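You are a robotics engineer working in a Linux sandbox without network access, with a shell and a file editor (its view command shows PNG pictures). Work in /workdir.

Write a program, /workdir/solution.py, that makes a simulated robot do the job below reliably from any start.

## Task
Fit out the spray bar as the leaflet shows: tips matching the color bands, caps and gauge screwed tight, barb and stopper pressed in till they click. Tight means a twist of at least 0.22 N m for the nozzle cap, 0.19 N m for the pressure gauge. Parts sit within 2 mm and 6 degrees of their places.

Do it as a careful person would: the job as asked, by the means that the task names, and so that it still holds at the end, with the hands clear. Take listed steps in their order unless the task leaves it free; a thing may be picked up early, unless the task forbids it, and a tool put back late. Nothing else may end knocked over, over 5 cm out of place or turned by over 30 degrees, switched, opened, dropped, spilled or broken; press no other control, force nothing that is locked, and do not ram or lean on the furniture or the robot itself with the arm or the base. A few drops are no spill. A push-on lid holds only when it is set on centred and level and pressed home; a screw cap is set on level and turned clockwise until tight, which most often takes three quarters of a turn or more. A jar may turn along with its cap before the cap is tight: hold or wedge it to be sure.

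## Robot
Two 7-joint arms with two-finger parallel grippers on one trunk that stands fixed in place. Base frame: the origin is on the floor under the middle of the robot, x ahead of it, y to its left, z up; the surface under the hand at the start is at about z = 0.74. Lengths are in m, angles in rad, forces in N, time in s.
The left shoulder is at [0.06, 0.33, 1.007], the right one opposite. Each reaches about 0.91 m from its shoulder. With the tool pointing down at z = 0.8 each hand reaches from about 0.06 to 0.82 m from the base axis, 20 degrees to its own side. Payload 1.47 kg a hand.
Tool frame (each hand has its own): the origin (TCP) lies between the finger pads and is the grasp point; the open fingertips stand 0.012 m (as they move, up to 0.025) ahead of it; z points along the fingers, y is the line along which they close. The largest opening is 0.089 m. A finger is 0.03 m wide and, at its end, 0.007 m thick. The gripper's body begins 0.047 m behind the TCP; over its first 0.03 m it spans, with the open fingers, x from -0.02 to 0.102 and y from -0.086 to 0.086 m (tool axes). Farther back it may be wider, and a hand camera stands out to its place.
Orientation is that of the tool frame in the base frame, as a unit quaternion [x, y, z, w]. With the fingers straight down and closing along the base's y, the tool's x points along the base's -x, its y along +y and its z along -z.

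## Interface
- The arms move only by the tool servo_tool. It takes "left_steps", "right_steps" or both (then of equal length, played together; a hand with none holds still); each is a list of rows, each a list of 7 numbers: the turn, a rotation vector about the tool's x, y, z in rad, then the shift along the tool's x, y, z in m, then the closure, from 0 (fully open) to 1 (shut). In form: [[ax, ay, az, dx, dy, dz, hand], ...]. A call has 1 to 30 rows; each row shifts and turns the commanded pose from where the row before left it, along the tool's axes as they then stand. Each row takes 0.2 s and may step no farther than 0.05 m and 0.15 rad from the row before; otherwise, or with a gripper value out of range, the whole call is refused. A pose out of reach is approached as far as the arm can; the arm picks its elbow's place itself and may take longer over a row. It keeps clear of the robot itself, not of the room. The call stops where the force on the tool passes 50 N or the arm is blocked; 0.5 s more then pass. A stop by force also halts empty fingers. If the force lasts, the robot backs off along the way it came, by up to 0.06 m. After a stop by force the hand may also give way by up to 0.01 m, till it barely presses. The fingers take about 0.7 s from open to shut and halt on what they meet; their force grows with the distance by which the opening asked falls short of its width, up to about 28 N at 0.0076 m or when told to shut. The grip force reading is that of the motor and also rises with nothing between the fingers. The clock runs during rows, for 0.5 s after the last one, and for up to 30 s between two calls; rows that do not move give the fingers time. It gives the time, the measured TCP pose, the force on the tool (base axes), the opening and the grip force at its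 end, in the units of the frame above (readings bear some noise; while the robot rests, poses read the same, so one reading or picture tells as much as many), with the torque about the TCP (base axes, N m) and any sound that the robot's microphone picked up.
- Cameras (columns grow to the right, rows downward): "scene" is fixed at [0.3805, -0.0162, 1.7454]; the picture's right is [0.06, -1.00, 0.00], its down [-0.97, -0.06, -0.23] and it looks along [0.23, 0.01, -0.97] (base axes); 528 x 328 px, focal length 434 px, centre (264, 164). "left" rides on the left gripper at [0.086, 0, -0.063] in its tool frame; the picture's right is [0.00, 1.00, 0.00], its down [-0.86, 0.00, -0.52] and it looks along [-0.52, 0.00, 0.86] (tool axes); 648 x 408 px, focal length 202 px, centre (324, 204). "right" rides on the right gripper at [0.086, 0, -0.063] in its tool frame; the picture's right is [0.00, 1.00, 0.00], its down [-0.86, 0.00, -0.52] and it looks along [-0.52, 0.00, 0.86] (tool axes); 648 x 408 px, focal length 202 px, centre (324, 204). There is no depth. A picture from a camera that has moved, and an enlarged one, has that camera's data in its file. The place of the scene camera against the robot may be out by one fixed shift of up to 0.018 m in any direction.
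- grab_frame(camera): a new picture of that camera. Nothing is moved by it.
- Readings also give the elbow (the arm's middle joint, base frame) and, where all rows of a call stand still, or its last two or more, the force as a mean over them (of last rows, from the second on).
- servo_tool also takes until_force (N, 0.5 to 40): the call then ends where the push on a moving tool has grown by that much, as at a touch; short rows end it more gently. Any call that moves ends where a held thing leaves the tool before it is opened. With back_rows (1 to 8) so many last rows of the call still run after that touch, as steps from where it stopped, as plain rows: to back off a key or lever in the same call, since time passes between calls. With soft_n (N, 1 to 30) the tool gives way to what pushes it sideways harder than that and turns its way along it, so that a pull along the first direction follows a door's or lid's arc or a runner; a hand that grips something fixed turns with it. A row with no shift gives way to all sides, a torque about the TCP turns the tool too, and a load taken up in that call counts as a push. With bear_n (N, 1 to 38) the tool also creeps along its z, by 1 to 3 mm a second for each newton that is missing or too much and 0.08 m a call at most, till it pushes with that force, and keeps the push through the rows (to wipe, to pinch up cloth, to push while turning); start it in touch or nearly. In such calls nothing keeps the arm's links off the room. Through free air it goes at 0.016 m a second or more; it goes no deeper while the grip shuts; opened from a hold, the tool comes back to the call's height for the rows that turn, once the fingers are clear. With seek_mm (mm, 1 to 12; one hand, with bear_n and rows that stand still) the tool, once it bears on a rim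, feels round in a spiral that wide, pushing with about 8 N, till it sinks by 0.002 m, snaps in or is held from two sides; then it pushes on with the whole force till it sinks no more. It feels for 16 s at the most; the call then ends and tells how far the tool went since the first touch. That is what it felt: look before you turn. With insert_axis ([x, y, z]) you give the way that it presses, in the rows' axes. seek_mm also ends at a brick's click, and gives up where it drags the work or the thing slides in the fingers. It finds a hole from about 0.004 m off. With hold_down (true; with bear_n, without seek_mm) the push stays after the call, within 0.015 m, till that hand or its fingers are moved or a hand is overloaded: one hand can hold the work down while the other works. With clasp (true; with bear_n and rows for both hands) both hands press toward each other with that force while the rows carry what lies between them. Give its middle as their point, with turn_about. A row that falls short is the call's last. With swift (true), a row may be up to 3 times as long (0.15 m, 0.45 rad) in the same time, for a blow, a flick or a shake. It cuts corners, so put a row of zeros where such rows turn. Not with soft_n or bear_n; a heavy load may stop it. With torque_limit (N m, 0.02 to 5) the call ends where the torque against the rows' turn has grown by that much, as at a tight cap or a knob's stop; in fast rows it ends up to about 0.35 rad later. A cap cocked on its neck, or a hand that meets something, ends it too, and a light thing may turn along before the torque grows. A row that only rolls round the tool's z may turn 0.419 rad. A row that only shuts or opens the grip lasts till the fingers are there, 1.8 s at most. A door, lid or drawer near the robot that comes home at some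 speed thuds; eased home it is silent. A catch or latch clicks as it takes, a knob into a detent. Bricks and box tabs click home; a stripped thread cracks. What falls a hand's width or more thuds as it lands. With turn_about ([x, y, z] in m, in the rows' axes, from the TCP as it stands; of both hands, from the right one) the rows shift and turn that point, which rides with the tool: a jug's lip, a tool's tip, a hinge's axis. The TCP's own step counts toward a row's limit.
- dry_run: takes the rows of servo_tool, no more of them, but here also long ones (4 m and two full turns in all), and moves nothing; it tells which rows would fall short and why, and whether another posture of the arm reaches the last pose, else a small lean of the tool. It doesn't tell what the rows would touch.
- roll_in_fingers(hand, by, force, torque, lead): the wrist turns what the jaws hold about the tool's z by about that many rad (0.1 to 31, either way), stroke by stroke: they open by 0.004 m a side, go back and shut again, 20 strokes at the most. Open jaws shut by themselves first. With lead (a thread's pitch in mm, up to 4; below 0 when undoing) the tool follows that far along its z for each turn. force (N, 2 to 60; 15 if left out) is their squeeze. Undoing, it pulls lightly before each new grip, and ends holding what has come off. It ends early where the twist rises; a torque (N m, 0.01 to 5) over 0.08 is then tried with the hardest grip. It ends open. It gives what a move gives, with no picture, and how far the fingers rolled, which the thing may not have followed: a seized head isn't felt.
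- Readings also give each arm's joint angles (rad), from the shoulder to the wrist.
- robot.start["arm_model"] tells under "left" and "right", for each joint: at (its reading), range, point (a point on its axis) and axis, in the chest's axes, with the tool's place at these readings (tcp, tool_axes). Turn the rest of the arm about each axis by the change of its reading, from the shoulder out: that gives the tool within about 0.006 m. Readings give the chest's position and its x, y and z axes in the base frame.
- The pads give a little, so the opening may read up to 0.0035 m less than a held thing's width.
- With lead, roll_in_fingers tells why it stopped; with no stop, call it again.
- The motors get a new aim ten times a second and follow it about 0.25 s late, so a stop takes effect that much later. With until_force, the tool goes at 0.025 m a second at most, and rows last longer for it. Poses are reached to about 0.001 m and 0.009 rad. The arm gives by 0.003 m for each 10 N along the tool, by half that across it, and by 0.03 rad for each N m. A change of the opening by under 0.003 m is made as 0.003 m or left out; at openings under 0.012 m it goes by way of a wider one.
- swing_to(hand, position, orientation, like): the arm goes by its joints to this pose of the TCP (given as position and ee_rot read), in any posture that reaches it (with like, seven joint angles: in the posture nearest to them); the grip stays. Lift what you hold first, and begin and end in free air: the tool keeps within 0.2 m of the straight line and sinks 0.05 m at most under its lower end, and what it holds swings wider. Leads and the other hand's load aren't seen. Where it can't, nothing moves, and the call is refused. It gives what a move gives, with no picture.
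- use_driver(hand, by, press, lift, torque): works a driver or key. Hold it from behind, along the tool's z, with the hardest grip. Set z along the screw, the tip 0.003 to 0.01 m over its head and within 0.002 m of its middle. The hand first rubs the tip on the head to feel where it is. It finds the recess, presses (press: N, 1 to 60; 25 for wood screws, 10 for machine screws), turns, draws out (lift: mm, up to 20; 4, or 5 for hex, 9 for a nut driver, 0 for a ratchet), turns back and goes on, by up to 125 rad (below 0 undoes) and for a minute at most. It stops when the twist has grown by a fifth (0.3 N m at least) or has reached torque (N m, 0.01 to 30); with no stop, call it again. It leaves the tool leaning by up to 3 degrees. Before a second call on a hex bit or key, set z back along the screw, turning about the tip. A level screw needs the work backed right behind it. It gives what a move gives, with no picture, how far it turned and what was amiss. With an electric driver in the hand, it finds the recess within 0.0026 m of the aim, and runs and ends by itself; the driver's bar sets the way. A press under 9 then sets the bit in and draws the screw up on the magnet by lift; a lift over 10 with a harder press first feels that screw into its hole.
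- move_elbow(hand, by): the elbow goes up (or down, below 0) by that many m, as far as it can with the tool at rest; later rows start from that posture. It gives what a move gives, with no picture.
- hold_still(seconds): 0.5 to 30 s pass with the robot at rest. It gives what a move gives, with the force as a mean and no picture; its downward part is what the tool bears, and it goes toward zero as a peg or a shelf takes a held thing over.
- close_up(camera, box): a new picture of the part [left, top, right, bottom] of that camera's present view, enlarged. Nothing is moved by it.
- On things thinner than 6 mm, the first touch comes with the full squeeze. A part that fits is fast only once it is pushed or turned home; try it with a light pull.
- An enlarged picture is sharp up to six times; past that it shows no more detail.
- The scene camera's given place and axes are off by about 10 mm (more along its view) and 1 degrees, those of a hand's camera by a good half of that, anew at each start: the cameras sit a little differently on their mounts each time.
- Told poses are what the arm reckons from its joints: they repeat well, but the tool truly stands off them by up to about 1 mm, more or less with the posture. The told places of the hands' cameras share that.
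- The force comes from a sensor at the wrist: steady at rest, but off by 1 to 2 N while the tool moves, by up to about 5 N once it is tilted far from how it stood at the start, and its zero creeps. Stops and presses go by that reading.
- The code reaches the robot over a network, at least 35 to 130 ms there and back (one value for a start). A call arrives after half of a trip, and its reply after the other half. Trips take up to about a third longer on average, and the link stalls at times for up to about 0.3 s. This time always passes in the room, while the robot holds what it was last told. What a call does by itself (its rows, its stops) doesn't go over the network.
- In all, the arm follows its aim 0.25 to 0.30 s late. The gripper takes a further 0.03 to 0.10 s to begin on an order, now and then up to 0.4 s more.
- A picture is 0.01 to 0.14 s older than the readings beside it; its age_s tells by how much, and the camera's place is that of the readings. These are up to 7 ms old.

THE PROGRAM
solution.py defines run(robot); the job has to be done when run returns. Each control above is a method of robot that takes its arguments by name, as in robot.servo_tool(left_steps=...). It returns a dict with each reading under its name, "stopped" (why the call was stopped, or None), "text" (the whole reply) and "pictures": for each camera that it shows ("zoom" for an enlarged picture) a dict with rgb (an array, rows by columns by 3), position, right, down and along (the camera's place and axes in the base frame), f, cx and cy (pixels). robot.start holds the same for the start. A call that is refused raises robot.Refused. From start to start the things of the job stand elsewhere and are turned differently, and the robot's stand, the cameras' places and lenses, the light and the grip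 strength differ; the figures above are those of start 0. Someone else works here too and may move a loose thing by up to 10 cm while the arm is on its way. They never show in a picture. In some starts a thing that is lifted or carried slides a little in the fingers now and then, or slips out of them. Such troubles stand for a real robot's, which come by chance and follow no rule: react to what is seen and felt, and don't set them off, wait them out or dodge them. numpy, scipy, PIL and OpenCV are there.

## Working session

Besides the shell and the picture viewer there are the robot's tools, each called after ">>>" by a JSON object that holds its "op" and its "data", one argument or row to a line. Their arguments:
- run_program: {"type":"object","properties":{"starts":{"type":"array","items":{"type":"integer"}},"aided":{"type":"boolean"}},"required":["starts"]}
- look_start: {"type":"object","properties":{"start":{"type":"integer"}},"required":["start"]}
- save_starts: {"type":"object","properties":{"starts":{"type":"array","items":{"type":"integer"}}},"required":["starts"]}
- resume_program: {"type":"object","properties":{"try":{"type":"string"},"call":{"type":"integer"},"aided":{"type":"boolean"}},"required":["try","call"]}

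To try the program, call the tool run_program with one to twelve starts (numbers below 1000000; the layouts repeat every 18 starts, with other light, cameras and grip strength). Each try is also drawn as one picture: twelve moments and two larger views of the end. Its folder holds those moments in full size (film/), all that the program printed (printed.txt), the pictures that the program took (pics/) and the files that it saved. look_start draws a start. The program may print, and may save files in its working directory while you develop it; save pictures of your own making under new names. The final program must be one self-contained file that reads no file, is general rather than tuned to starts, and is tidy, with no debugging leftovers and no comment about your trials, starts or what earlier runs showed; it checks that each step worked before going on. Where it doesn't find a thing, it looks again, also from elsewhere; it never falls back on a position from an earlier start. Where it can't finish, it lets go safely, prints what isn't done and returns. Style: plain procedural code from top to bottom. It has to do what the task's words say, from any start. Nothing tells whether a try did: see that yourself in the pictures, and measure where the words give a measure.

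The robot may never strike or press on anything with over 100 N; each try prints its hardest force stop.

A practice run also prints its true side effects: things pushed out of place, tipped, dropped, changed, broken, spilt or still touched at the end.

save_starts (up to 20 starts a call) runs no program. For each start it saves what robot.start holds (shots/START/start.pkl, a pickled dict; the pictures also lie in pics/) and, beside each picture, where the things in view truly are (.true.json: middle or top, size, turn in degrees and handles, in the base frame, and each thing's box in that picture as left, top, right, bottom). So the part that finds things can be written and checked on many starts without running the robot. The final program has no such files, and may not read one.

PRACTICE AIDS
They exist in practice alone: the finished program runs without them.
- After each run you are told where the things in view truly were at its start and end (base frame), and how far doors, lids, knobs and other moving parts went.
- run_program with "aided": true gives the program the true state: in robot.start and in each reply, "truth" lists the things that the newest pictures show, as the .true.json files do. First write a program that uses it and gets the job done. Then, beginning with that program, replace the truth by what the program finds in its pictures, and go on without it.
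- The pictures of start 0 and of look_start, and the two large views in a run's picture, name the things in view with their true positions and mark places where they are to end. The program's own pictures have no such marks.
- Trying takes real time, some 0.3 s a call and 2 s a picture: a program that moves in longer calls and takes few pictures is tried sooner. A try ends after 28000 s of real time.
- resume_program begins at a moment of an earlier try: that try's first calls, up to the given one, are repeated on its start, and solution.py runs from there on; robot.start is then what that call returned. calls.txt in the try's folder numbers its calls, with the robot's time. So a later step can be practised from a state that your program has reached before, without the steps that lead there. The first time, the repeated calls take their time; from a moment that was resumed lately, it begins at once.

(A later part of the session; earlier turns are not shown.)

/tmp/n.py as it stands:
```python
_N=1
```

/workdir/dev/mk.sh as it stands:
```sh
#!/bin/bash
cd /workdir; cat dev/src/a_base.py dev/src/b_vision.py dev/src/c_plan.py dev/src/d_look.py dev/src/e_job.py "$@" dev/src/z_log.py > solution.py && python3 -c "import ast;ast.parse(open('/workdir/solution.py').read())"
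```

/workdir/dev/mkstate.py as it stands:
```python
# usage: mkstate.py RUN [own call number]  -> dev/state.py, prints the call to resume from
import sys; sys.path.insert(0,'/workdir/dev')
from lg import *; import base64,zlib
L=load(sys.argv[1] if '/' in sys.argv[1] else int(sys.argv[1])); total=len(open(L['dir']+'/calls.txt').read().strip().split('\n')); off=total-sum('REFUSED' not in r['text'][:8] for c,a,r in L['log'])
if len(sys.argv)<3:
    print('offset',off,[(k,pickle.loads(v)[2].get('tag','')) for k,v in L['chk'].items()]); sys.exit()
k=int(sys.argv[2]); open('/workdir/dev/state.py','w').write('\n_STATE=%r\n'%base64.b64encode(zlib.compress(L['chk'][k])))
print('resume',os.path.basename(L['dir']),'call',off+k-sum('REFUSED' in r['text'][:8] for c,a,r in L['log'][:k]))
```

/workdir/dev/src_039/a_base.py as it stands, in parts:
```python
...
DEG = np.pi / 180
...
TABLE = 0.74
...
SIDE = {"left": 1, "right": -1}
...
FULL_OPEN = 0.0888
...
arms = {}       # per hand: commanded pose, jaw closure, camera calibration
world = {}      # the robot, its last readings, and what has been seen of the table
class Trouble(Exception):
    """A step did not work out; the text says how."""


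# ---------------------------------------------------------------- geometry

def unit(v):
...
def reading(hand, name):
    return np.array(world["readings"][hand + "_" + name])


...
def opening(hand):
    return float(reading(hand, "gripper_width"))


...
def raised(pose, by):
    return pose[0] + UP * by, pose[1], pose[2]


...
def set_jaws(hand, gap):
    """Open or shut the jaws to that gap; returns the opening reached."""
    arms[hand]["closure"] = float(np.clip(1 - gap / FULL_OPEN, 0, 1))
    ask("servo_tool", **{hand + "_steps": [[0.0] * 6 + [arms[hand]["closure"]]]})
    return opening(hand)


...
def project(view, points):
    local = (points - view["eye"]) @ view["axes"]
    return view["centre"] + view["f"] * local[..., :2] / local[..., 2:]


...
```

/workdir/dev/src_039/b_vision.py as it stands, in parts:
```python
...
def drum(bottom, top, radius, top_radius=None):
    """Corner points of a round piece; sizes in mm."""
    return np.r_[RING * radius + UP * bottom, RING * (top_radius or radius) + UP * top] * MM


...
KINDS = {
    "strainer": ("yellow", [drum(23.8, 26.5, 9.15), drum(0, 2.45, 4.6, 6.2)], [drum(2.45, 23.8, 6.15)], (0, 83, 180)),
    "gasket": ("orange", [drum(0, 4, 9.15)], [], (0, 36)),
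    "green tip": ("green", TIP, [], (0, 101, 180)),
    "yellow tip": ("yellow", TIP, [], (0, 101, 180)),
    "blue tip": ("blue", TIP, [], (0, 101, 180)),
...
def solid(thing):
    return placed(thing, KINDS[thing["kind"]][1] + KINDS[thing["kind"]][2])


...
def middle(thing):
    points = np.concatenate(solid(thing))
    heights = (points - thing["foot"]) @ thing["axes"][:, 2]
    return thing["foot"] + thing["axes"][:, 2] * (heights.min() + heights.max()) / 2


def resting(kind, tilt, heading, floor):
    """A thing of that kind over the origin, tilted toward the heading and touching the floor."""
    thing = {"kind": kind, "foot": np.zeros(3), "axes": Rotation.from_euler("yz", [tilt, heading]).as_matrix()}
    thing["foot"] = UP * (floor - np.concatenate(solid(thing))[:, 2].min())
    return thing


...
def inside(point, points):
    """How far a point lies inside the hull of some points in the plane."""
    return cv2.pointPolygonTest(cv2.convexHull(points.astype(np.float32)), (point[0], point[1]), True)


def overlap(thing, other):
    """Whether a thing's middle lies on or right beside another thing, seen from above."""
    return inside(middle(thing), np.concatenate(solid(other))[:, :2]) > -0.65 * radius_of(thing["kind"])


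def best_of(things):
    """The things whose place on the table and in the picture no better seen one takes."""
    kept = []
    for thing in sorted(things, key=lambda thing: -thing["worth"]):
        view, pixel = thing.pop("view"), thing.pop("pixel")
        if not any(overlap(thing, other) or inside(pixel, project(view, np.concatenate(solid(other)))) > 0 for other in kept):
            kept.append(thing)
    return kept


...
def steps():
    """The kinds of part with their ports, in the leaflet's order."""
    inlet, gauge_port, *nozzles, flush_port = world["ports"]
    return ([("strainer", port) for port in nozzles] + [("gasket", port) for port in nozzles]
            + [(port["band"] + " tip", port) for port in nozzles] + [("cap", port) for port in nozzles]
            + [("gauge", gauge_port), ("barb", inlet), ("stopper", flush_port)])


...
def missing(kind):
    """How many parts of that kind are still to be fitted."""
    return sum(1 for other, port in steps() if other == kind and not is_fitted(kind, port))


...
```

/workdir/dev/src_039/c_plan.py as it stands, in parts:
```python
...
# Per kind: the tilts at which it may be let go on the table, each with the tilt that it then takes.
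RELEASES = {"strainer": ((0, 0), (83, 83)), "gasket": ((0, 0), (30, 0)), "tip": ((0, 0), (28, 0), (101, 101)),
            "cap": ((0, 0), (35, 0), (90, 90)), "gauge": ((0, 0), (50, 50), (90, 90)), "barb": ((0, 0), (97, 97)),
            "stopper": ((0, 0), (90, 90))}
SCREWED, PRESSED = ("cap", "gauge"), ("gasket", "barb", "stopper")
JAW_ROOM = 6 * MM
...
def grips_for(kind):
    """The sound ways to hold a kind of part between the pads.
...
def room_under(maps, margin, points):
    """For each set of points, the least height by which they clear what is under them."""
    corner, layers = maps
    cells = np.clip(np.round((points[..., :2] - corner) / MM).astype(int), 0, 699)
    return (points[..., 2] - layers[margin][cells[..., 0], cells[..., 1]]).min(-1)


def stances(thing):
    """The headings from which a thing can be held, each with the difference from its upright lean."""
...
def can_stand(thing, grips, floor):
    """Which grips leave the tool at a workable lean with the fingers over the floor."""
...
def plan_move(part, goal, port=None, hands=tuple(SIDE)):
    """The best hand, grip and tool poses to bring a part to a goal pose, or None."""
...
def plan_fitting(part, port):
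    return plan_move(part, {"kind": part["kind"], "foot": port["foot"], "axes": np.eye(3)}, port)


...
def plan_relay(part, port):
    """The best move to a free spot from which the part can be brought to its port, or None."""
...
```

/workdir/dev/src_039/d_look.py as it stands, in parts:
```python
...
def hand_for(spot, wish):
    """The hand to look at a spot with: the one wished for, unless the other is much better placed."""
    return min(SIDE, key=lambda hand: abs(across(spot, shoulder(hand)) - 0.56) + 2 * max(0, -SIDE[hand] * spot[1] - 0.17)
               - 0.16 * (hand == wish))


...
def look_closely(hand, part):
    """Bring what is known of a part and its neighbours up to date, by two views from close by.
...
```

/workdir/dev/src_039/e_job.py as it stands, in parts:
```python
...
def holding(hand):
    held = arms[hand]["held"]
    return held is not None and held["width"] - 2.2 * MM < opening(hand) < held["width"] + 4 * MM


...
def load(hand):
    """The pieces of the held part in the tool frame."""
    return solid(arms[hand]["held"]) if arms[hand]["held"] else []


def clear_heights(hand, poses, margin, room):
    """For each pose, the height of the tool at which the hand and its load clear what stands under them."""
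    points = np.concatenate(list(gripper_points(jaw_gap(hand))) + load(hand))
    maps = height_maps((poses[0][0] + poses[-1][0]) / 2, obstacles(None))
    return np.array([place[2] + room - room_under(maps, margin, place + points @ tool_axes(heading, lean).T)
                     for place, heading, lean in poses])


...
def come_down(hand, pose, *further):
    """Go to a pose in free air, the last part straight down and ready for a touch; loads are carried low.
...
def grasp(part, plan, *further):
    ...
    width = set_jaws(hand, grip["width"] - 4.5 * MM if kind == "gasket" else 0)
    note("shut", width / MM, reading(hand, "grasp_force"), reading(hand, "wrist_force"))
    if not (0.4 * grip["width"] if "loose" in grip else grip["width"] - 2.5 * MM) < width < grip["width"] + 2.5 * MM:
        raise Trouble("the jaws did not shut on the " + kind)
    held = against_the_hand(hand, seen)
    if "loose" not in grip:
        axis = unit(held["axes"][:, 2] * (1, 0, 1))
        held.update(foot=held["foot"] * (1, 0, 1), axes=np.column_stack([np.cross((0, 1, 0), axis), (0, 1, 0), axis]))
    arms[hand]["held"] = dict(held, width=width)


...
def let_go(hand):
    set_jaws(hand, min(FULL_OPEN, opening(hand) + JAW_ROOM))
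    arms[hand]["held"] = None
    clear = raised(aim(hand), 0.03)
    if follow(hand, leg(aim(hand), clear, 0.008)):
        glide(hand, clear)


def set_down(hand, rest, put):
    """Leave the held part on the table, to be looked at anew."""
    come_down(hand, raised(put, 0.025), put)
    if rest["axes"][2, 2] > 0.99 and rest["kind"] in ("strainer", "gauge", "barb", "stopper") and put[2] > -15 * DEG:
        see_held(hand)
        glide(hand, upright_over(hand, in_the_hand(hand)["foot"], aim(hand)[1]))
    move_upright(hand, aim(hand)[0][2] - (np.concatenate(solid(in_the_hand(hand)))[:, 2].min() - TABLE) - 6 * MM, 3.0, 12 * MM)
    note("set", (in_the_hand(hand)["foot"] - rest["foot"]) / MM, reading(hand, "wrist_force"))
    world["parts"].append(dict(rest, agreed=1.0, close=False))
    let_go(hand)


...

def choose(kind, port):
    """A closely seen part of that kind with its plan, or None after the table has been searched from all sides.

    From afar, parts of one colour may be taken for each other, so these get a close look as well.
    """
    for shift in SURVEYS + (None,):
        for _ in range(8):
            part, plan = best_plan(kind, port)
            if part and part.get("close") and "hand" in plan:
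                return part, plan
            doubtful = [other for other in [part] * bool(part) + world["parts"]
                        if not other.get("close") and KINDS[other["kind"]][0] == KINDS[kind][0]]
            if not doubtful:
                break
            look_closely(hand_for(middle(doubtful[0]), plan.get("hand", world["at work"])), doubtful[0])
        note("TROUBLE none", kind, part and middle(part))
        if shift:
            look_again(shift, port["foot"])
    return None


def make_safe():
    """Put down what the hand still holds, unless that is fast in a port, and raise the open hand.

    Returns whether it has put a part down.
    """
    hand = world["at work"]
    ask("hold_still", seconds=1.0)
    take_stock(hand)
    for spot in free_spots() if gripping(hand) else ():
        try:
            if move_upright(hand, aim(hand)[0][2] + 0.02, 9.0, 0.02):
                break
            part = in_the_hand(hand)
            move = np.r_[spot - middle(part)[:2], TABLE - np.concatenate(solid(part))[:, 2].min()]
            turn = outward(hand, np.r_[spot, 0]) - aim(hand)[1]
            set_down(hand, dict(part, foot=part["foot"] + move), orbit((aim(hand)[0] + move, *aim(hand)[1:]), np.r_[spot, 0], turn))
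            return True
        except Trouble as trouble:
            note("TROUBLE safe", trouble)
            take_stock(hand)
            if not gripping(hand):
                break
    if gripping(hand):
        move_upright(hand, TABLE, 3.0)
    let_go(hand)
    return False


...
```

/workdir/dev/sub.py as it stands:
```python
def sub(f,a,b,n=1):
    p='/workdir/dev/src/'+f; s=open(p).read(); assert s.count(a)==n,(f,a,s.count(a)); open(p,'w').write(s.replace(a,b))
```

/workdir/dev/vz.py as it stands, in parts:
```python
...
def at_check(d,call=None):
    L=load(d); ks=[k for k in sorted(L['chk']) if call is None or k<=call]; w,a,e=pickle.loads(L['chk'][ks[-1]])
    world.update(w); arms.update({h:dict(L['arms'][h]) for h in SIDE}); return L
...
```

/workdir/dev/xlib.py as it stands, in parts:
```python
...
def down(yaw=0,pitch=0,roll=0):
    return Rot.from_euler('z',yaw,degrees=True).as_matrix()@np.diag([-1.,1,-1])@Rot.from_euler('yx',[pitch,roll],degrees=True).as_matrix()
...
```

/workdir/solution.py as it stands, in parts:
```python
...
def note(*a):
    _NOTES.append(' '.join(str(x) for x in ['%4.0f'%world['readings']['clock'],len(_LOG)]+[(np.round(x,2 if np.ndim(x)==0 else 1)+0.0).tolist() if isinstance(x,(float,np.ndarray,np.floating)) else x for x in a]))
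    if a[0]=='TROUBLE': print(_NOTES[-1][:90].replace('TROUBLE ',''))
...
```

```bash
cd /workdir; cat > /tmp/e.py <<'EOF'
exec(open('/workdir/dev/sub.py').read())
sub('b_vision.py','''    """The things whose place on the table and in the picture no better seen one takes."""
    kept = []
    for thing in sorted(things, key=lambda thing: -thing["worth"]):
        view, pixel = thing.pop("view"), thing.pop("pixel")
        if not any(overlap(thing, other) or inside(pixel, project(view, np.concatenate(solid(other)))) > 0 for other in kept):
            kept.append(thing)
    return kept
''','''    """The things whose place on the table and in the picture no better seen one takes, each with those that it beat."""
    kept = []
    for thing in sorted(things, key=lambda thing: -thing["worth"]):
        view, pixel = thing.pop("view"), thing.pop("pixel")
        better = [other for other in kept if overlap(thing, other) or inside(pixel, project(view, np.concatenate(solid(other)))) > 0]
        if better:
            better[0]["rivals"].append(thing)
        else:
            kept.append(dict(thing, rivals=[]))
    return kept
''')
sub('e_job.py','''def choose(kind, port):''','''def rethink(kind):
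    """Where too many parts of another kind are seen, take the likeliest for one of this kind; returns whether there is one."""
    kinds = [part["kind"] for part in world["parts"]]
    doubts = [(part["worth"] - rival["worth"], number, rival) for number, part in enumerate(world["parts"])
              if part.get("close") and kinds.count(part["kind"]) > missing(part["kind"])
              for rival in part["rivals"] if rival["kind"] == kind != part["kind"]]
    lead, number, rival = min(doubts, key=lambda doubt: doubt[0], default=(np.inf, None, None))
    if lead < 0.2:
        world["parts"][number] = dict(rival, close=True, rivals=[])
    return lead < 0.2


def choose(kind, port):''')
sub('e_job.py','''            if not doubtful:
                break
            look_closely(hand_for(middle(doubtful[0]), plan.get("hand", world["at work"])), doubtful[0])
''','''            if doubtful:
                look_closely(hand_for(middle(doubtful[0]), plan.get("hand", world["at work"])), doubtful[0])
            elif part or not rethink(kind):
                break
''')
sub('e_job.py','''def clear_heights(hand, poses, margin, room):''','''def sag(hand):
    """How much lower than reckoned the load may hang: a part that is not held squarely can swing down."""
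    held = arms[hand]["held"]
    return 0.04 if held and (held["loose"] or not holding(hand)) else 0.0


def clear_heights(hand, poses, margin, room):''')
sub('e_job.py','''np.array([place[2] + room - room_under(''','''np.array([place[2] + room + sag(hand) - room_under(''')
sub('e_job.py','''dict(held, width=width)''','''dict(held, width=width, loose="loose" in grip)''')
sub('e_job.py','''    set_jaws(hand, min(FULL_OPEN, opening(hand) + JAW_ROOM))
    arms[hand]["held"] = None
''','''    """Open the jaws till they squeeze nothing, and rise."""
    for _ in range(3):
        set_jaws(hand, min(FULL_OPEN, opening(hand) + JAW_ROOM))
        if reading(hand, "grasp_force") < 5:
            break
    arms[hand]["held"] = None
''')
sub('e_job.py','''    come_down(hand, raised(put, 0.025), put)
    if rest["axes"][2, 2] > 0.99 and''','''    come_down(hand, raised(put, 0.025 + sag(hand)), put)
    if not sag(hand) and rest["axes"][2, 2] > 0.99 and''')
EOF
python3 /tmp/e.py; cat > /tmp/t.py <<'EOF'
import sys,glob,pickle,numpy as np
out=[]
for d in sorted(glob.glob('runs/03[69]_*')):
    L=pickle.load(open(d+'/log.pkl','rb'))['log']
    prev={}
    for i,(c,a,r) in enumerate(L):
        for h in ('left','right'):
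            if c=='servo_tool' and h+'_steps' in a and len(a[h+'_steps'])==1 and not any(a[h+'_steps'][0][:6]) and h in prev:
                gap=88.8*(1-a[h+'_steps'][0][6])
                if gap>prev[h]+4 and gap<80: out.append((r[h+'_grasp_force'],d,i+1,round(gap,1),prev[h],r[h+'_gripper_width']))
            if h+'_gripper_width' in r: prev[h]=r[h+'_gripper_width']*1e3
for o in sorted(out)[-10:]: print(o)
EOF
python3 /tmp/t.py; cat dev/xr.py dev/xr2.py dev/xn.py; python3 dev/mkstate.py runs/039_start91
```

```text
(0.7, 'runs/039_start90', 349, 24.8, 18.8, 0.0249)
(0.7, 'runs/039_start95', 298, 24.4, 18.4, 0.0245)
(0.8, 'runs/036_start86', 344, 24.9, 18.9, 0.0252)
(0.8, 'runs/039_start88', 177, 24.4, 18.4, 0.0248)
(0.8, 'runs/039_start95', 417, 24.7, 18.700000000000003, 0.0252)
(1.1, 'runs/036_start77', 339, 24.8, 18.8, 0.0252)
(1.1, 'runs/039_start95', 116, 24.7, 18.700000000000003, 0.0245)
(16.2, 'runs/039_start90', 296, 23.9, 17.9, 0.0252)
(16.7, 'runs/036_start80', 341, 24.1, 18.1, 0.0256)
(17.4, 'runs/039_start96', 883, 23.2, 17.2, 0.0252)

def begin(robot):
    restore(robot)

def begin(robot):
    restore(robot)
    for port in world["ports"]:
        port.setdefault("turned", 0.0)
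    for hand in SIDE:
        arms[hand]["aim"] = (None, 0.0, 0.0)
        take_stock(hand)
        arms[hand]["closure"] = 1 - opening(hand) / FULL_OPEN
    world["at work"] = min(SIDE, key=lambda hand: abs(tool_pose(hand)[0][1]))

def do_the_job():
    for kind, port in [(k, p) for k, p in steps() if not is_fitted(k, p)][:_N]:
        checkpoint(tag=kind)
        if not fit_part(kind, port):
            return
offset 0 [(48, 'strainer'), (87, 'strainer'), (176, 'strainer'), (215, 'strainer')]
```

```bash
cd /workdir; python3 dev/mkstate.py runs/039_start91 3; echo "_N=2" > /tmp/n.py; dev/mk.sh dev/state.py dev/xr2.py /tmp/n.py dev/xn.py
```

```text
Traceback (most recent call last):
  File "/workdir/dev/mkstate.py", line 7, in <module>
    k=int(sys.argv[2]); open('/workdir/dev/state.py','w').write('\n_STATE=%r\n'%base64.b64encode(zlib.compress(L['chk'][k])))
                                                                                                               ~~~~~~~~^^^
KeyError: 3
```

>>> {"op": "resume_program", "data": {
  "try": "039_start91",
  "call": 283
}}

```text
start 91: the program ran to its end; ended at 406 s after 0 calls; force stops 0; side effects: none; picture: runs/040_start91/film.png
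truly, at the start (base frame, m): tip strainer middle [0.46, 0.206, 0.753], turned -135.0 degrees; tip gasket middle [0.59, 0.27, 0.757], turned -90.0 degrees; green spray tip middle [0.668, -0.299, 0.75], turned 133.0 degrees; tip strainer middle [0.455, 0.393, 0.753], turned -94.0 degrees; tip gasket middle [0.59, 0.22, 0.757], turned -90.0 degrees; yellow spray tip middle [0.596, -0.002, 0.75], turned -78.0 degrees; tip strainer middle [0.443, 0.025, 0.753], turned -95.0 degrees; tip gasket middle [0.587, 0.145, 0.748], turned -94.0 degrees; blue spray tip middle [0.485, 0.022, 0.75], turned 100.0 degrees; tip strainer middle [0.603, -0.179, 0.753], turned 138.0 degrees; tip gasket middle [0.59, 0.12, 0.757], turned -90.0 degrees; red spray tip middle [0.627, -0.284, 0.75], turned -70.0 degrees; nozzle cap middle [0.735, -0.22, 0.749], turned -162.0 degrees; nozzle cap middle [0.67, 0.281, 0.749], turned 33.0 degrees; nozzle cap middle [0.38, -0.194, 0.749], turned -102.0 degrees; nozzle cap middle [0.47, -0.055, 0.749], turned -165.0 degrees
truly, at the end (base frame, m): tip strainer middle [0.461, 0.248, 0.753], turned -140.0 degrees; tip gasket middle [0.59, 0.27, 0.757], turned -90.0 degrees; green spray tip middle [0.668, -0.299, 0.75], turned 133.0 degrees; tip strainer middle [0.7, 0.04, 0.8], turned -10.0 degrees; tip gasket middle [0.59, 0.22, 0.757], turned -90.0 degrees; yellow spray tip middle [0.596, -0.002, 0.75], turned -78.0 degrees; tip strainer middle [0.7, -0.035, 0.8], turned -176.0 degrees; tip gasket middle [0.587, 0.145, 0.748], turned -94.0 degrees; blue spray tip middle [0.485, 0.022, 0.75], turned 100.0 degrees; tip strainer middle [0.7, -0.11, 0.8], turned -173.0 degrees; tip gasket middle [0.59, 0.12, 0.757], turned -90.0 degrees; red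 spray tip middle [0.627, -0.284, 0.75], turned -70.0 degrees; nozzle cap middle [0.67, 0.281, 0.749], turned 33.0 degrees; nozzle cap middle [0.38, -0.194, 0.749], turned -102.0 degrees; nozzle cap middle [0.47, -0.055, 0.749], turned -165.0 degrees; hose barb middle [0.428, -0.359, 0.752], turned -124.0 degrees
CRASH                                                      ^^^^^^
NameError: name '_STATE' is not defined
```

```bash
cd /workdir; python3 dev/mkstate.py runs/039_start91 215; dev/mk.sh dev/state.py dev/xr2.py /tmp/n.py dev/xn.py; wc -c dev/state.py
```

```text
resume 039_start91 call 215
6384 dev/state.py
```

>>> {"op": "resume_program", "data": {
  "try": "039_start91",
  "call": 283
}}

```text
start 91: the program ran to its end; ended at 3136 s after 1710 calls; force stops 0; side effects: none; picture: runs/041_start91/film.png
truly, at the start (base frame, m): tip strainer middle [0.46, 0.206, 0.753], turned -135.0 degrees; tip gasket middle [0.59, 0.27, 0.757], turned -90.0 degrees; green spray tip middle [0.668, -0.299, 0.75], turned 133.0 degrees; tip strainer middle [0.455, 0.393, 0.753], turned -94.0 degrees; tip gasket middle [0.59, 0.22, 0.757], turned -90.0 degrees; yellow spray tip middle [0.596, -0.002, 0.75], turned -78.0 degrees; tip strainer middle [0.443, 0.025, 0.753], turned -95.0 degrees; tip gasket middle [0.587, 0.145, 0.748], turned -94.0 degrees; blue spray tip middle [0.485, 0.022, 0.75], turned 100.0 degrees; tip strainer middle [0.603, -0.179, 0.753], turned 138.0 degrees; tip gasket middle [0.59, 0.12, 0.757], turned -90.0 degrees; red spray tip middle [0.627, -0.284, 0.75], turned -70.0 degrees; nozzle cap middle [0.735, -0.22, 0.749], turned -162.0 degrees; nozzle cap middle [0.67, 0.281, 0.749], turned 33.0 degrees; nozzle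 cap middle [0.38, -0.194, 0.749], turned -102.0 degrees; nozzle cap middle [0.47, -0.055, 0.749], turned -165.0 degrees
truly, at the end (base frame, m): 
 648 140 the strainer cannot be brought into a good pose [0.5, 0.0, 0.8]
 911 309 the strainer cannot be brought into a good pose [0.6, -0.1, 0.8]
1200 484 the strainer cannot be brought into a good pose [0.5, 0.0, 0.8]
1496 667 the strainer cannot be brought into a good pose [0.6, -0.1, 0.8]
1774 847 the strainer cannot be brought into a good pose [0.5, 0.0, 0.8]
2066 1026 the strainer cannot be brought into a good pose [0.6, -0.1, 0.8]
2322 1193 the strainer cannot be brought into a good pose [0.5, 0.0, 0.8]
2618 1374 the strainer cannot be brought into a good pose [0.6, -0.1, 0.8]
2850 1530 the strainer cannot be brought into a good pose [0.5, 0.0, 0.8]
3129 1705 the strainer cannot be brought into a good pose [0.6, -0.1, 0.8]
Not fitted: strainer, gasket, gasket, gasket, gasket, green tip, yellow tip, blue tip, red tip, cap, cap, cap, cap, gauge, barb, stopper
```

```bash
cd /workdir; grep -E "PLAN|close|TROUBLE|set " runs/041_start91/notes.txt | cut -c1-170 | head -40
```

```text
 421 10 close []
 421 10 PLAN strainer [460.2, 247.4] 180 relay right 0.58 [60.0, 5.0, 60.0, 5.0] 0.0 0.0 0.0
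 464 29 set [0.5, -0.3, -0.1] [-0.4, 0.1, 0.2]
 472 37 close [('yellow tip', 0.77)]
 472 37 PLAN strainer [530.4, -19.7] 180 relay left 0.48 [-40.0, 0.0, -40.0, 0.0] 0.0 0.0 0.0
 513 56 set [0.3, -0.4, -0.1] [0.4, 0.3, 0.8]
 520 64 close [('yellow tip', 0.75)]
 520 64 PLAN strainer [619.3, -80.6] 180 relay left 0.57 [-40.0, 5.0, -40.0, 5.0] 0.0 0.0 0.0
 547 80 set [1.0, 0.2, 0.1] [0.2, 0.2, 0.7]
 555 88 close [('yellow tip', 0.74)]
 555 88 PLAN strainer [540.6, -40.0] 180 relay right 0.46 [30.0, 0.0, 30.0, 0.0] 0.0 0.0 0.0
 597 110 set [-0.4, 0.8, -0.1] [-0.4, -0.1, 0.2]
 606 118 close [('strainer', 0.78)]
 606 118 PLAN strainer [619.6, -79.3] 180 relay left 0.57 [-40.0, 5.0, -40.0, 5.0] 0.0 0.0 0.0
 645 138 set [0.9, -0.5, -0.1] [0.8, 0.2, 0.6]
 648 140 TROUBLE the strainer cannot be brought into a good pose [0.5, 0.0, 0.8]
 713 185 close [('yellow tip', 0.76)]
 713 185 PLAN strainer [530.9, -19.9] 180 relay right 0.48 [30.0, 0.0, 30.0, 0.0] 0.0 0.0 0.0
 741 201 set [0.1, -0.3, 0.3] [-0.4, -0.3, 0.2]
 749 209 close [('strainer', 0.78)]
 749 209 PLAN strainer [619.2, -79.5] 180 relay left 0.57 [-40.0, 5.0, -40.0, 5.0] 0.0 0.0 0.0
 789 230 set [0.7, -1.2, 0.5] [0.7, 0.3, 0.6]
 797 238 close [('yellow tip', 0.74)]
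 797 238 PLAN strainer [529.7, -21.9] 180 relay left 0.48 [-40.0, 0.0, -40.0, 0.0] 0.0 0.0 0.0
 824 254 set [0.5, -0.8, -0.2] [0.9, 0.2, 0.5]
 832 262 close [('yellow tip', 0.74)]
 832 262 PLAN strainer [620.3, -80.8] 180 relay left 0.57 [-40.0, 5.0, -40.0, 5.0] 0.0 0.0 0.0
 859 278 set [1.1, -0.5, 0.1] [0.8, 0.1, 0.7]
 866 286 close [('yellow tip', 0.74)]
 866 286 PLAN strainer [530.8, -21.4] 180 relay right 0.48 [30.0, 0.0, 30.0, 0.0] 0.0 0.0 0.0
 909 307 set [0.7, 0.2, 0.2] [-0.6, -0.4, 0.1]
 911 309 TROUBLE the strainer cannot be brought into a good pose [0.6, -0.1, 0.8]
 978 354 close [('yellow tip', 0.74)]
 978 354 PLAN strainer [620.4, -81.3] 180 relay left 0.57 [-40.0, 5.0, -40.0, 5.0] 0.0 0.0 0.0
1004 369 set [0.8, -0.4, -0.1] [0.9, 0.2, 0.9]
1011 377 close [('yellow tip', 0.75)]
1011 377 PLAN strainer [540.5, -41.3] 180 relay right 0.46 [30.0, 0.0, 30.0, 0.0] 0.0 0.0 0.0
1049 396 set [0.2, 0.2, 0.0] [-0.6, -0.5, 0.0]
1057 404 close [('strainer', 0.78)]
1057 404 PLAN strainer [620.3, -79.5] 180 relay left 0.57 [-40.0, 5.0, -40.0, 5.0] 0.0 0.0 0.0
```

```bash
cd /workdir; cat > dev/t49.py <<'EOF'
exec(open('/workdir/dev/vz.py').read())
L=at_check(sys.argv[1]); 
for h in SIDE: arms[h]['failed']=[]
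world['parts']=[]
def tl(p): return round(np.degrees(np.arccos(p['axes'][2,2].clip(-1,1))))
ports={k:p for k,p in steps()}
for kind in sys.argv[2:] or ('strainer','red tip','cap','gauge','barb','stopper'):
    for tilt in KINDS[kind][3][1:]+KINDS[kind][3][:1]*(kind in('barb','stopper')):
      for hd in ((0,) if tilt%180==0 else (0,90,180)):
        t=time.time()
        part=resting(kind,tilt*DEG,hd*DEG,TABLE); part['foot']=part['foot']+np.r_[np.array([0.46,0.1])-middle(part)[:2],0]
        chain=[]
        for n in range(4):
            world['parts']=[part]
            plan=plan_fitting(part,ports[kind]) or {'cost':np.inf}
            relay=None if plan['cost']<4 else plan_relay(part,ports[kind])
            if relay and relay['cost']+.5<plan['cost']:
                part=relay['rest']; chain.append('%d(c%.1f l%d/%d)'%(tl(part),relay['cost'],*np.degrees([relay['pick'][2],relay['put'][2]]).round()))
            else:
                chain.append('FIT c%.1f'%plan['cost'] if 'hand' in plan else 'NONE'); break
        print(kind,tilt,hd,'->',' -> '.join(chain),'%.0fs'%(time.time()-t),flush=True)
EOF
timeout 560 python3 dev/t49.py runs/039_start91
```

```text
strainer 83 0 -> 0(c2.4 l-18/65) -> FIT c0.4 1s
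strainer 83 90 -> 0(c2.4 l-18/65) -> FIT c0.4 1s
strainer 83 180 -> 0(c3.2 l-18/65) -> FIT c0.4 1s
strainer 180 0 -> NONE 0s
red tip 101 0 -> 0(c3.5 l-11/62) -> FIT c1.5 1s
red tip 101 90 -> 0(c3.5 l-11/62) -> FIT c1.5 0s
red tip 101 180 -> 0(c4.2 l-11/62) -> FIT c1.5 4s
red tip 180 0 -> 101(c16.4 l-20/59) -> 0(c3.3 l-11/62) -> FIT c1.3 11s
cap 180 0 -> 90(c10.0 l65/-25) -> 0(c3.6 l-25/30) -> FIT c1.1 7s
cap 90 0 -> 0(c2.8 l-25/30) -> FIT c1.3 0s
cap 90 90 -> 0(c2.8 l-25/30) -> FIT c1.3 0s
cap 90 180 -> 0(c3.5 l-25/30) -> FIT c1.3 1s
gauge 90 0 -> 0(c2.1 l-25/65) -> FIT c0.7 2s
gauge 90 90 -> 0(c2.3 l-25/65) -> FIT c0.7 1s
gauge 90 180 -> 0(c2.9 l-25/65) -> FIT c0.7 2s
gauge 50 0 -> FIT c0.6 0s
gauge 50 90 -> FIT c0.6 0s
gauge 50 180 -> FIT c1.4 0s
gauge 180 0 -> 90(c5.6 l-30/60) -> FIT c3.7 5s
barb 0 0 -> FIT c1.6 3s
barb 97 0 -> FIT c4.0 0s
barb 97 90 -> 0(c4.9 l-32/65) -> FIT c1.4 7s
barb 97 180 -> FIT c4.1 7s
stopper 65 0 -> FIT c1.7 0s
stopper 65 90 -> FIT c1.6 0s
stopper 65 180 -> FIT c2.4 0s
stopper 0 0 -> FIT c0.2 0s
stopper 180 0 -> 90(c8.8 l-25/65) -> 0(c2.4 l-30/60) -> FIT c0.2 3s
stopper 90 0 -> 0(c3.0 l-25/65) -> FIT c0.4 0s
stopper 90 90 -> 0(c3.2 l-25/65) -> FIT c0.4 0s
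stopper 90 180 -> 0(c3.4 l-30/60) -> FIT c0.4 0s
```

```bash
cd /workdir; cat > /tmp/e.py <<'EOF'
exec(open('/workdir/dev/sub.py').read())
sub('c_plan.py','''RELEASES = {"strainer": ((0, 0), (83, 83)), "gasket": ((0, 0), (30, 0)), "tip": ((0, 0), (28, 0), (101, 101)),
            "cap": ((0, 0), (35, 0), (90, 90)), "gauge": ((0, 0), (50, 50), (90, 90)), "barb": ((0, 0), (97, 97)),
            "stopper": ((0, 0), (90, 90))}''','''RELEASES = {"strainer": ((0, 0), (83, 83), (110, 83)), "gasket": ((0, 0), (30, 0)),
            "tip": ((0, 0), (28, 0), (101, 101)), "cap": ((0, 0), (35, 0), (90, 90)),
            "gauge": ((0, 0), (50, 50), (90, 90)), "barb": ((0, 0), (97, 97)), "stopper": ((0, 0), (90, 90))}''')
EOF
python3 /tmp/e.py; timeout 560 python3 dev/t49.py runs/039_start91 strainer; dev/mk.sh dev/state.py dev/xr2.py /tmp/n.py dev/xn.py; echo "_N=1" > /tmp/n.py;  dev/mk.sh dev/state.py dev/xr2.py /tmp/n.py dev/xn.py
```

```text
strainer 83 0 -> 0(c2.4 l-18/65) -> FIT c0.4 1s
strainer 83 90 -> 0(c2.4 l-18/65) -> FIT c0.4 0s
strainer 83 180 -> 0(c3.2 l-18/65) -> FIT c0.4 1s
strainer 180 0 -> NONE 1s
```

```bash
cd /workdir; cat > /tmp/t.py <<'EOF'
exec(open('/workdir/dev/vz.py').read())
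L=at_check('runs/039_start91'); 
for h in SIDE: arms[h]['failed']=[]
world['parts']=[]
kind='strainer'
part=resting(kind,np.pi,0,TABLE); part['foot']=part['foot']+np.r_[np.array([0.46,0.1])-middle(part)[:2],0]
g=grips_for(kind)
a=can_stand(part,g,TABLE); print(a.sum(), np.unique(np.degrees(g['lean'][a]).round()), stances(part)[1][0], part['axes'][2,2])
for t in (83,110,120,135):
    rel=resting(kind,t*DEG,0,TABLE); rel['foot']=rel['foot']+np.r_[np.array([0.53,0.])-middle(rel)[:2],0]
    b=can_stand(rel,g,TABLE)
    print(t,b.sum(),(a&b).sum(), np.unique(np.degrees(g['lean'][a&b]).round()), np.unique(g['width'][a&b]), g['cover'][a&b].max() if (a&b).any() else 0)
    p=plan_move(part,rel); print(p and (p['cost'],np.degrees([p['pick'][2],p['put'][2]]),p['grip']))
EOF
python3 /tmp/t.py
```

```text
17 [-180. -170.  170.] -3.141592653589793 -1.0
83 2443 0 [] [] 0
None
110 2347 0 [] [] 0
None
120 2155 4 [-180.] [0.0183] 0.25925893918649734
(np.float64(4.722670887813062), array([ 0., 60.]), {'lean': np.float64(-3.141592653589793), 'foot': array([-0.008    , -0.       , -0.0009002]), 'width': np.float64(0.0183), 'cover': np.float64(0.25925893918649734), 'tip': np.float64(0.0250997954541651), 'ahead': np.float64(-0.008), 'lowest': np.float64(0.025500000000000002)})
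135 1702 6 [-180. -170.] [0.0183] 0.3218730749221693
(np.float64(4.30380770112761), array([ 0., 45.]), {'lean': np.float64(-3.141592653589793), 'foot': array([-0.006    , -0.       , -0.0009002]), 'width': np.float64(0.0183), 'cover': np.float64(0.25925893918649734), 'tip': np.float64(0.0250997954541651), 'ahead': np.float64(-0.006), 'lowest': np.float64(0.025500000000000002)})
```

```bash
cd /workdir; cat > /tmp/e.py <<'EOF'
exec(open('/workdir/dev/sub.py').read())
sub('b_vision.py','drum(0, 2.45, 4.6, 6.2)','drum(0, 2.45, 4.6, 6.15)')
EOF
python3 /tmp/e.py; python3 /tmp/t.py | cut -c1-330; timeout 560 python3 dev/t49.py runs/039_start91 strainer
```

```text
2608 [-180. -175. -170. -165. -160. -155. -150. -145. -140. -135. -130. -125.
 -120. -115.  145.  150.  155.  160.  165.  170.  175.] -3.141592653589793 -1.0
83 2794 6 [145. 150.] [0.0123] 0.348355036440246
(np.float64(5.958052356707002), array([-35.,  62.]), {'lean': np.float64(2.530727415391778), 'foot': array([-0.01422608,  0.        ,  0.01455198]), 'width': np.float64(0.0123), 'cover': np.float64(0.3091715869910644), 'tip': np.float64(0.025026109456250407), 'ahead': np.float64(-0.02), 'lowest': np.float64(0.007439639964172708)
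110 4605 631 [-145. -140. -135. -130. -125. -120. -115.  145.  150.  155.  160.  165.
  170.  175.] [0.0123] 0.8941393095253657
(np.float64(2.5532710481270033), array([-5., 65.]), {'lean': np.float64(3.0543261909900767), 'foot': array([-0.01181007,  0.        ,  0.00269484]), 'width': np.float64(0.0123), 'cover': np.float64(0.8777751030216878), 'tip': np.float64(0.025026109456250407), 'ahead': np.float64(-0.012), 'lowest': np.float64(0.021426594399553786
120 5293 1267 [-180. -175. -155. -150. -145. -140. -135. -130. -125. -120. -115.  145.
  150.  155.  160.  165.  170.  175.] [0.0123 0.0183] 0.9123098223612427
(np.float64(2.089702743877102), array([ 0., 60.]), {'lean': np.float64(-3.141592653589793), 'foot': array([-0.006    , -0.       ,  0.0020998]), 'width': np.float64(0.0123), 'cover': np.float64(0.9123098223612427), 'tip': np.float64(0.025026109456250407), 'ahead': np.float64(-0.006), 'lowest': np.float64(0.022426314002085307)})
135 5706 2198 [-180. -175. -170. -165. -160. -155. -150. -145. -140. -135. -130. -125.
 -120. -115.  145.  150.  155.  160.  165.  170.  175.] [0.0123 0.0183] 0.9123098223612427
(np.float64(1.499040236468397), array([-15.,  30.]), {'lean': np.float64(2.8797932657906435), 'foot': array([-0.00276375,  0.        ,  0.00514035]), 'width': np.float64(0.0123), 'cover': np.float64(0.7847266283585611), 'tip': np.float64(0.025026109456250407), 'ahead': np.float64(-0.004), 'lowest': np.float64(0.01542882479157831
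strainer 83 0 -> 0(c2.4 l-18/65) -> FIT c0.4 1s
strainer 83 90 -> 0(c2.4 l-18/65) -> FIT c0.4 0s
strainer 83 180 -> 0(c3.2 l-18/65) -> FIT c0.4 1s
strainer 180 0 -> 83(c6.1 l-10/60) -> 0(c2.1 l-18/65) -> FIT c0.4 4s
```

```bash
cd /workdir; cat /tmp/n.py; dev/mk.sh dev/state.py dev/xr2.py /tmp/n.py dev/xn.py; grep -c "110, 83" solution.py
```

```text
_N=1
1
```

>>> {"op": "resume_program", "data": {
  "try": "039_start91",
  "call": 283
}}

```text
start 91: the program ran to its end; ended at 549 s after 99 calls; force stops 0; side effects: none; picture: runs/042_start91/film.png
truly, at the start (base frame, m): tip strainer middle [0.46, 0.206, 0.753], turned -135.0 degrees; tip gasket middle [0.59, 0.27, 0.757], turned -90.0 degrees; green spray tip middle [0.668, -0.299, 0.75], turned 133.0 degrees; tip strainer middle [0.455, 0.393, 0.753], turned -94.0 degrees; tip gasket middle [0.59, 0.22, 0.757], turned -90.0 degrees; yellow spray tip middle [0.596, -0.002, 0.75], turned -78.0 degrees; tip strainer middle [0.443, 0.025, 0.753], turned -95.0 degrees; tip gasket middle [0.587, 0.145, 0.748], turned -94.0 degrees; blue spray tip middle [0.485, 0.022, 0.75], turned 100.0 degrees; tip strainer middle [0.603, -0.179, 0.753], turned 138.0 degrees; tip gasket middle [0.59, 0.12, 0.757], turned -90.0 degrees; red spray tip middle [0.627, -0.284, 0.75], turned -70.0 degrees; nozzle cap middle [0.735, -0.22, 0.749], turned -162.0 degrees; nozzle cap middle [0.67, 0.281, 0.749], turned 33.0 degrees; nozzle cap middle [0.38, -0.194, 0.749], turned -102.0 degrees; nozzle cap middle [0.47, -0.055, 0.749], turned -165.0 degrees
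truly, at the end (base frame, m): tip strainer middle [0.7, -0.185, 0.8], turned -91.0 degrees; tip gasket middle [0.59, 0.27, 0.757], turned -90.0 degrees; green spray tip middle [0.668, -0.299, 0.75], turned 133.0 degrees; tip strainer middle [0.7, 0.04, 0.8], turned -10.0 degrees; tip gasket middle [0.59, 0.22, 0.757], turned -90.0 degrees; yellow spray tip middle [0.596, -0.002, 0.75], turned -78.0 degrees; tip strainer middle [0.7, -0.035, 0.8], turned -176.0 degrees; tip gasket middle [0.587, 0.145, 0.748], turned -94.0 degrees; blue spray tip middle [0.485, 0.022, 0.75], turned 100.0 degrees; tip strainer middle [0.7, -0.11, 0.8], turned -173.0 degrees; tip gasket middle [0.59, 0.12, 0.757], turned -90.0 degrees; red spray tip middle [0.627, -0.284, 0.75], turned -70.0 degrees; nozzle cap middle [0.735, -0.22, 0.749], turned -162.0 degrees; nozzle cap middle [0.67, 0.281, 0.749], turned 33.0 degrees; nozzle cap middle [0.38, -0.194, 0.749], turned -102.0 degrees; nozzle cap middle [0.47, -0.055, 0.749], turned -165.0 degrees
Not fitted: gasket, gasket, gasket, gasket, green tip, yellow tip, blue tip, red tip, cap, cap, cap, cap, gauge, barb, stopper
```

```bash
cd /workdir; grep -E "PLAN|close|TROUBLE|set |sits" runs/042_start91/notes.txt | cut -c1-170 | head -20; python3 dev/mkstate.py runs/039_start90; python3 dev/mkstate.py runs/039_start90 906; dev/mk.sh dev/state.py dev/xr.py /tmp/n.py dev/xn.py
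```

```text
 422 10 close []
 422 10 PLAN strainer [460.4, 247.4] 180 relay left 6.74 [-10.0, -10.0, -35.0, 60.0] 19.43 -12.0 0.8
 454 27 set [1.9, -0.1, 10.8] [0.6, -0.2, 0.4]
 465 36 close [('strainer', 0.55)]
 465 36 PLAN strainer [527.9, -17.3] 83 relay left 1.65 [-36.3, -18.0, -40.0, 65.0] 7.5 -20.0 1.0
 490 54 set [0.8, 0.4, 0.0] [0.6, -0.3, 0.6]
 502 63 close [('strainer', 0.81)]
 502 63 PLAN strainer [619.8, -80.7] 0  left 0.61 [-40.0, 40.0, -40.0, 40.0] 21.5 -4.0 1.0
 540 94 sits strainer [-0.2, -0.3, 0.5] 0.98
offset 0 [(48, 'strainer'), (84, 'strainer'), (123, 'strainer'), (151, 'strainer'), (184, 'gasket'), (227, 'gasket'), (270, 'gasket'), (313, 'gasket'), (365, 'green tip'), (397, 'yellow tip'), (433, 'blue tip'), (466, 'red tip'), (503, 'cap'), (555, 'cap'), (609, 'cap'), (666, 'cap'), (811, 'gauge'), (906, 'barb'), (1024, 'stopper')]
resume 039_start90 call 906
```

>>> {"op": "resume_program", "data": {
  "try": "039_start90",
  "call": 906
}}

```text
start 90: the program ran to its end; ended at 1422 s after 100 calls; force stops 0; side effects: none; picture: runs/043_start90/film.png
truly, at the start (base frame, m): tip strainer middle [0.646, 0.282, 0.753], turned 162.0 degrees; tip gasket middle [0.59, 0.32, 0.757], turned -90.0 degrees; green spray tip middle [0.619, 0.116, 0.75], turned -31.0 degrees; tip strainer middle [0.475, 0.124, 0.753], turned 178.0 degrees; tip gasket middle [0.59, 0.27, 0.757], turned -90.0 degrees; yellow spray tip middle [0.655, -0.155, 0.75], turned -9.0 degrees; tip strainer middle [0.589, -0.012, 0.753], turned 110.0 degrees; tip gasket middle [0.59, 0.22, 0.757], turned -90.0 degrees; blue spray tip middle [0.609, -0.277, 0.75], turned -86.0 degrees; tip strainer middle [0.393, 0.159, 0.753], turned 21.0 degrees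; tip gasket middle [0.59, 0.17, 0.757], turned -90.0 degrees; red spray tip middle [0.551, 0.058, 0.75], turned 166.0 degrees; nozzle cap middle [0.575, -0.066, 0.749], turned -137.0 degrees; nozzle cap middle [0.66, 0.033, 0.749], turned -124.0 degrees; nozzle cap middle [0.74, -0.181, 0.749], turned -105.0 degrees; nozzle cap middle [0.414, -0.31, 0.749], turned 156.0 degrees
truly, at the end (base frame, m): tip strainer middle [0.7, 0.09, 0.8], turned 142.0 degrees; tip gasket middle [0.7, 0.091, 0.815], turned -53.0 degrees; green spray tip middle [0.7, 0.09, 0.827], turned -43.0 degrees; tip strainer middle [0.7, -0.06, 0.8], turned 142.0 degrees; tip gasket middle [0.7, 0.015, 0.815], turned -110.0 degrees; yellow spray tip middle [0.7, 0.015, 0.827], turned 10.0 degrees; tip strainer middle [0.7, -0.135, 0.8], turned 98.0 degrees; tip gasket middle [0.7, -0.06, 0.815], turned -122.0 degrees; blue spray tip middle [0.7, -0.06, 0.827], turned -118.0 degrees; tip strainer middle [0.7, 0.015, 0.8], turned -2.0 degrees; tip gasket middle [0.701, -0.135, 0.815], turned -112.0 degrees; red spray tip middle [0.7, -0.135, 0.827], turned 144.0 degrees; nozzle cap middle [0.7, 0.015, 0.816], turned -138.0 degrees; nozzle cap middle [0.7, 0.09, 0.816], turned -94.0 degrees; nozzle cap middle [0.7, -0.135, 0.816], turned -85.0 degrees; nozzle cap middle [0.7, -0.06, 0.816], turned -172.0 degrees
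Not fitted: stopper
```

```bash
cd /workdir; cat > /tmp/e.py <<'EOF'
exec(open('/workdir/dev/sub.py').read())
sub('a_base.py','''    """A step did not work out; the text says how."""
''','''    """A step did not work out; the text says how."""


MISHAPS = (Trouble, ValueError, cv2.error)      # the last two come from pictures that make no sense
''')
sub('e_job.py','''        except Trouble as trouble:
            note("TROUBLE", trouble, tool_pose''','''        except MISHAPS as trouble:
            note("TROUBLE", trouble, tool_pose''')
sub('e_job.py','''    except Trouble as trouble:
        print("Stopped:", trouble)''','''    except MISHAPS as trouble:
        print("Stopped:", trouble)''')
EOF
python3 /tmp/e.py; dev/mk.sh; cp -r dev/src dev/src_044; grep -c "^_STATE\|^_N=" solution.py
```

```text
0
```

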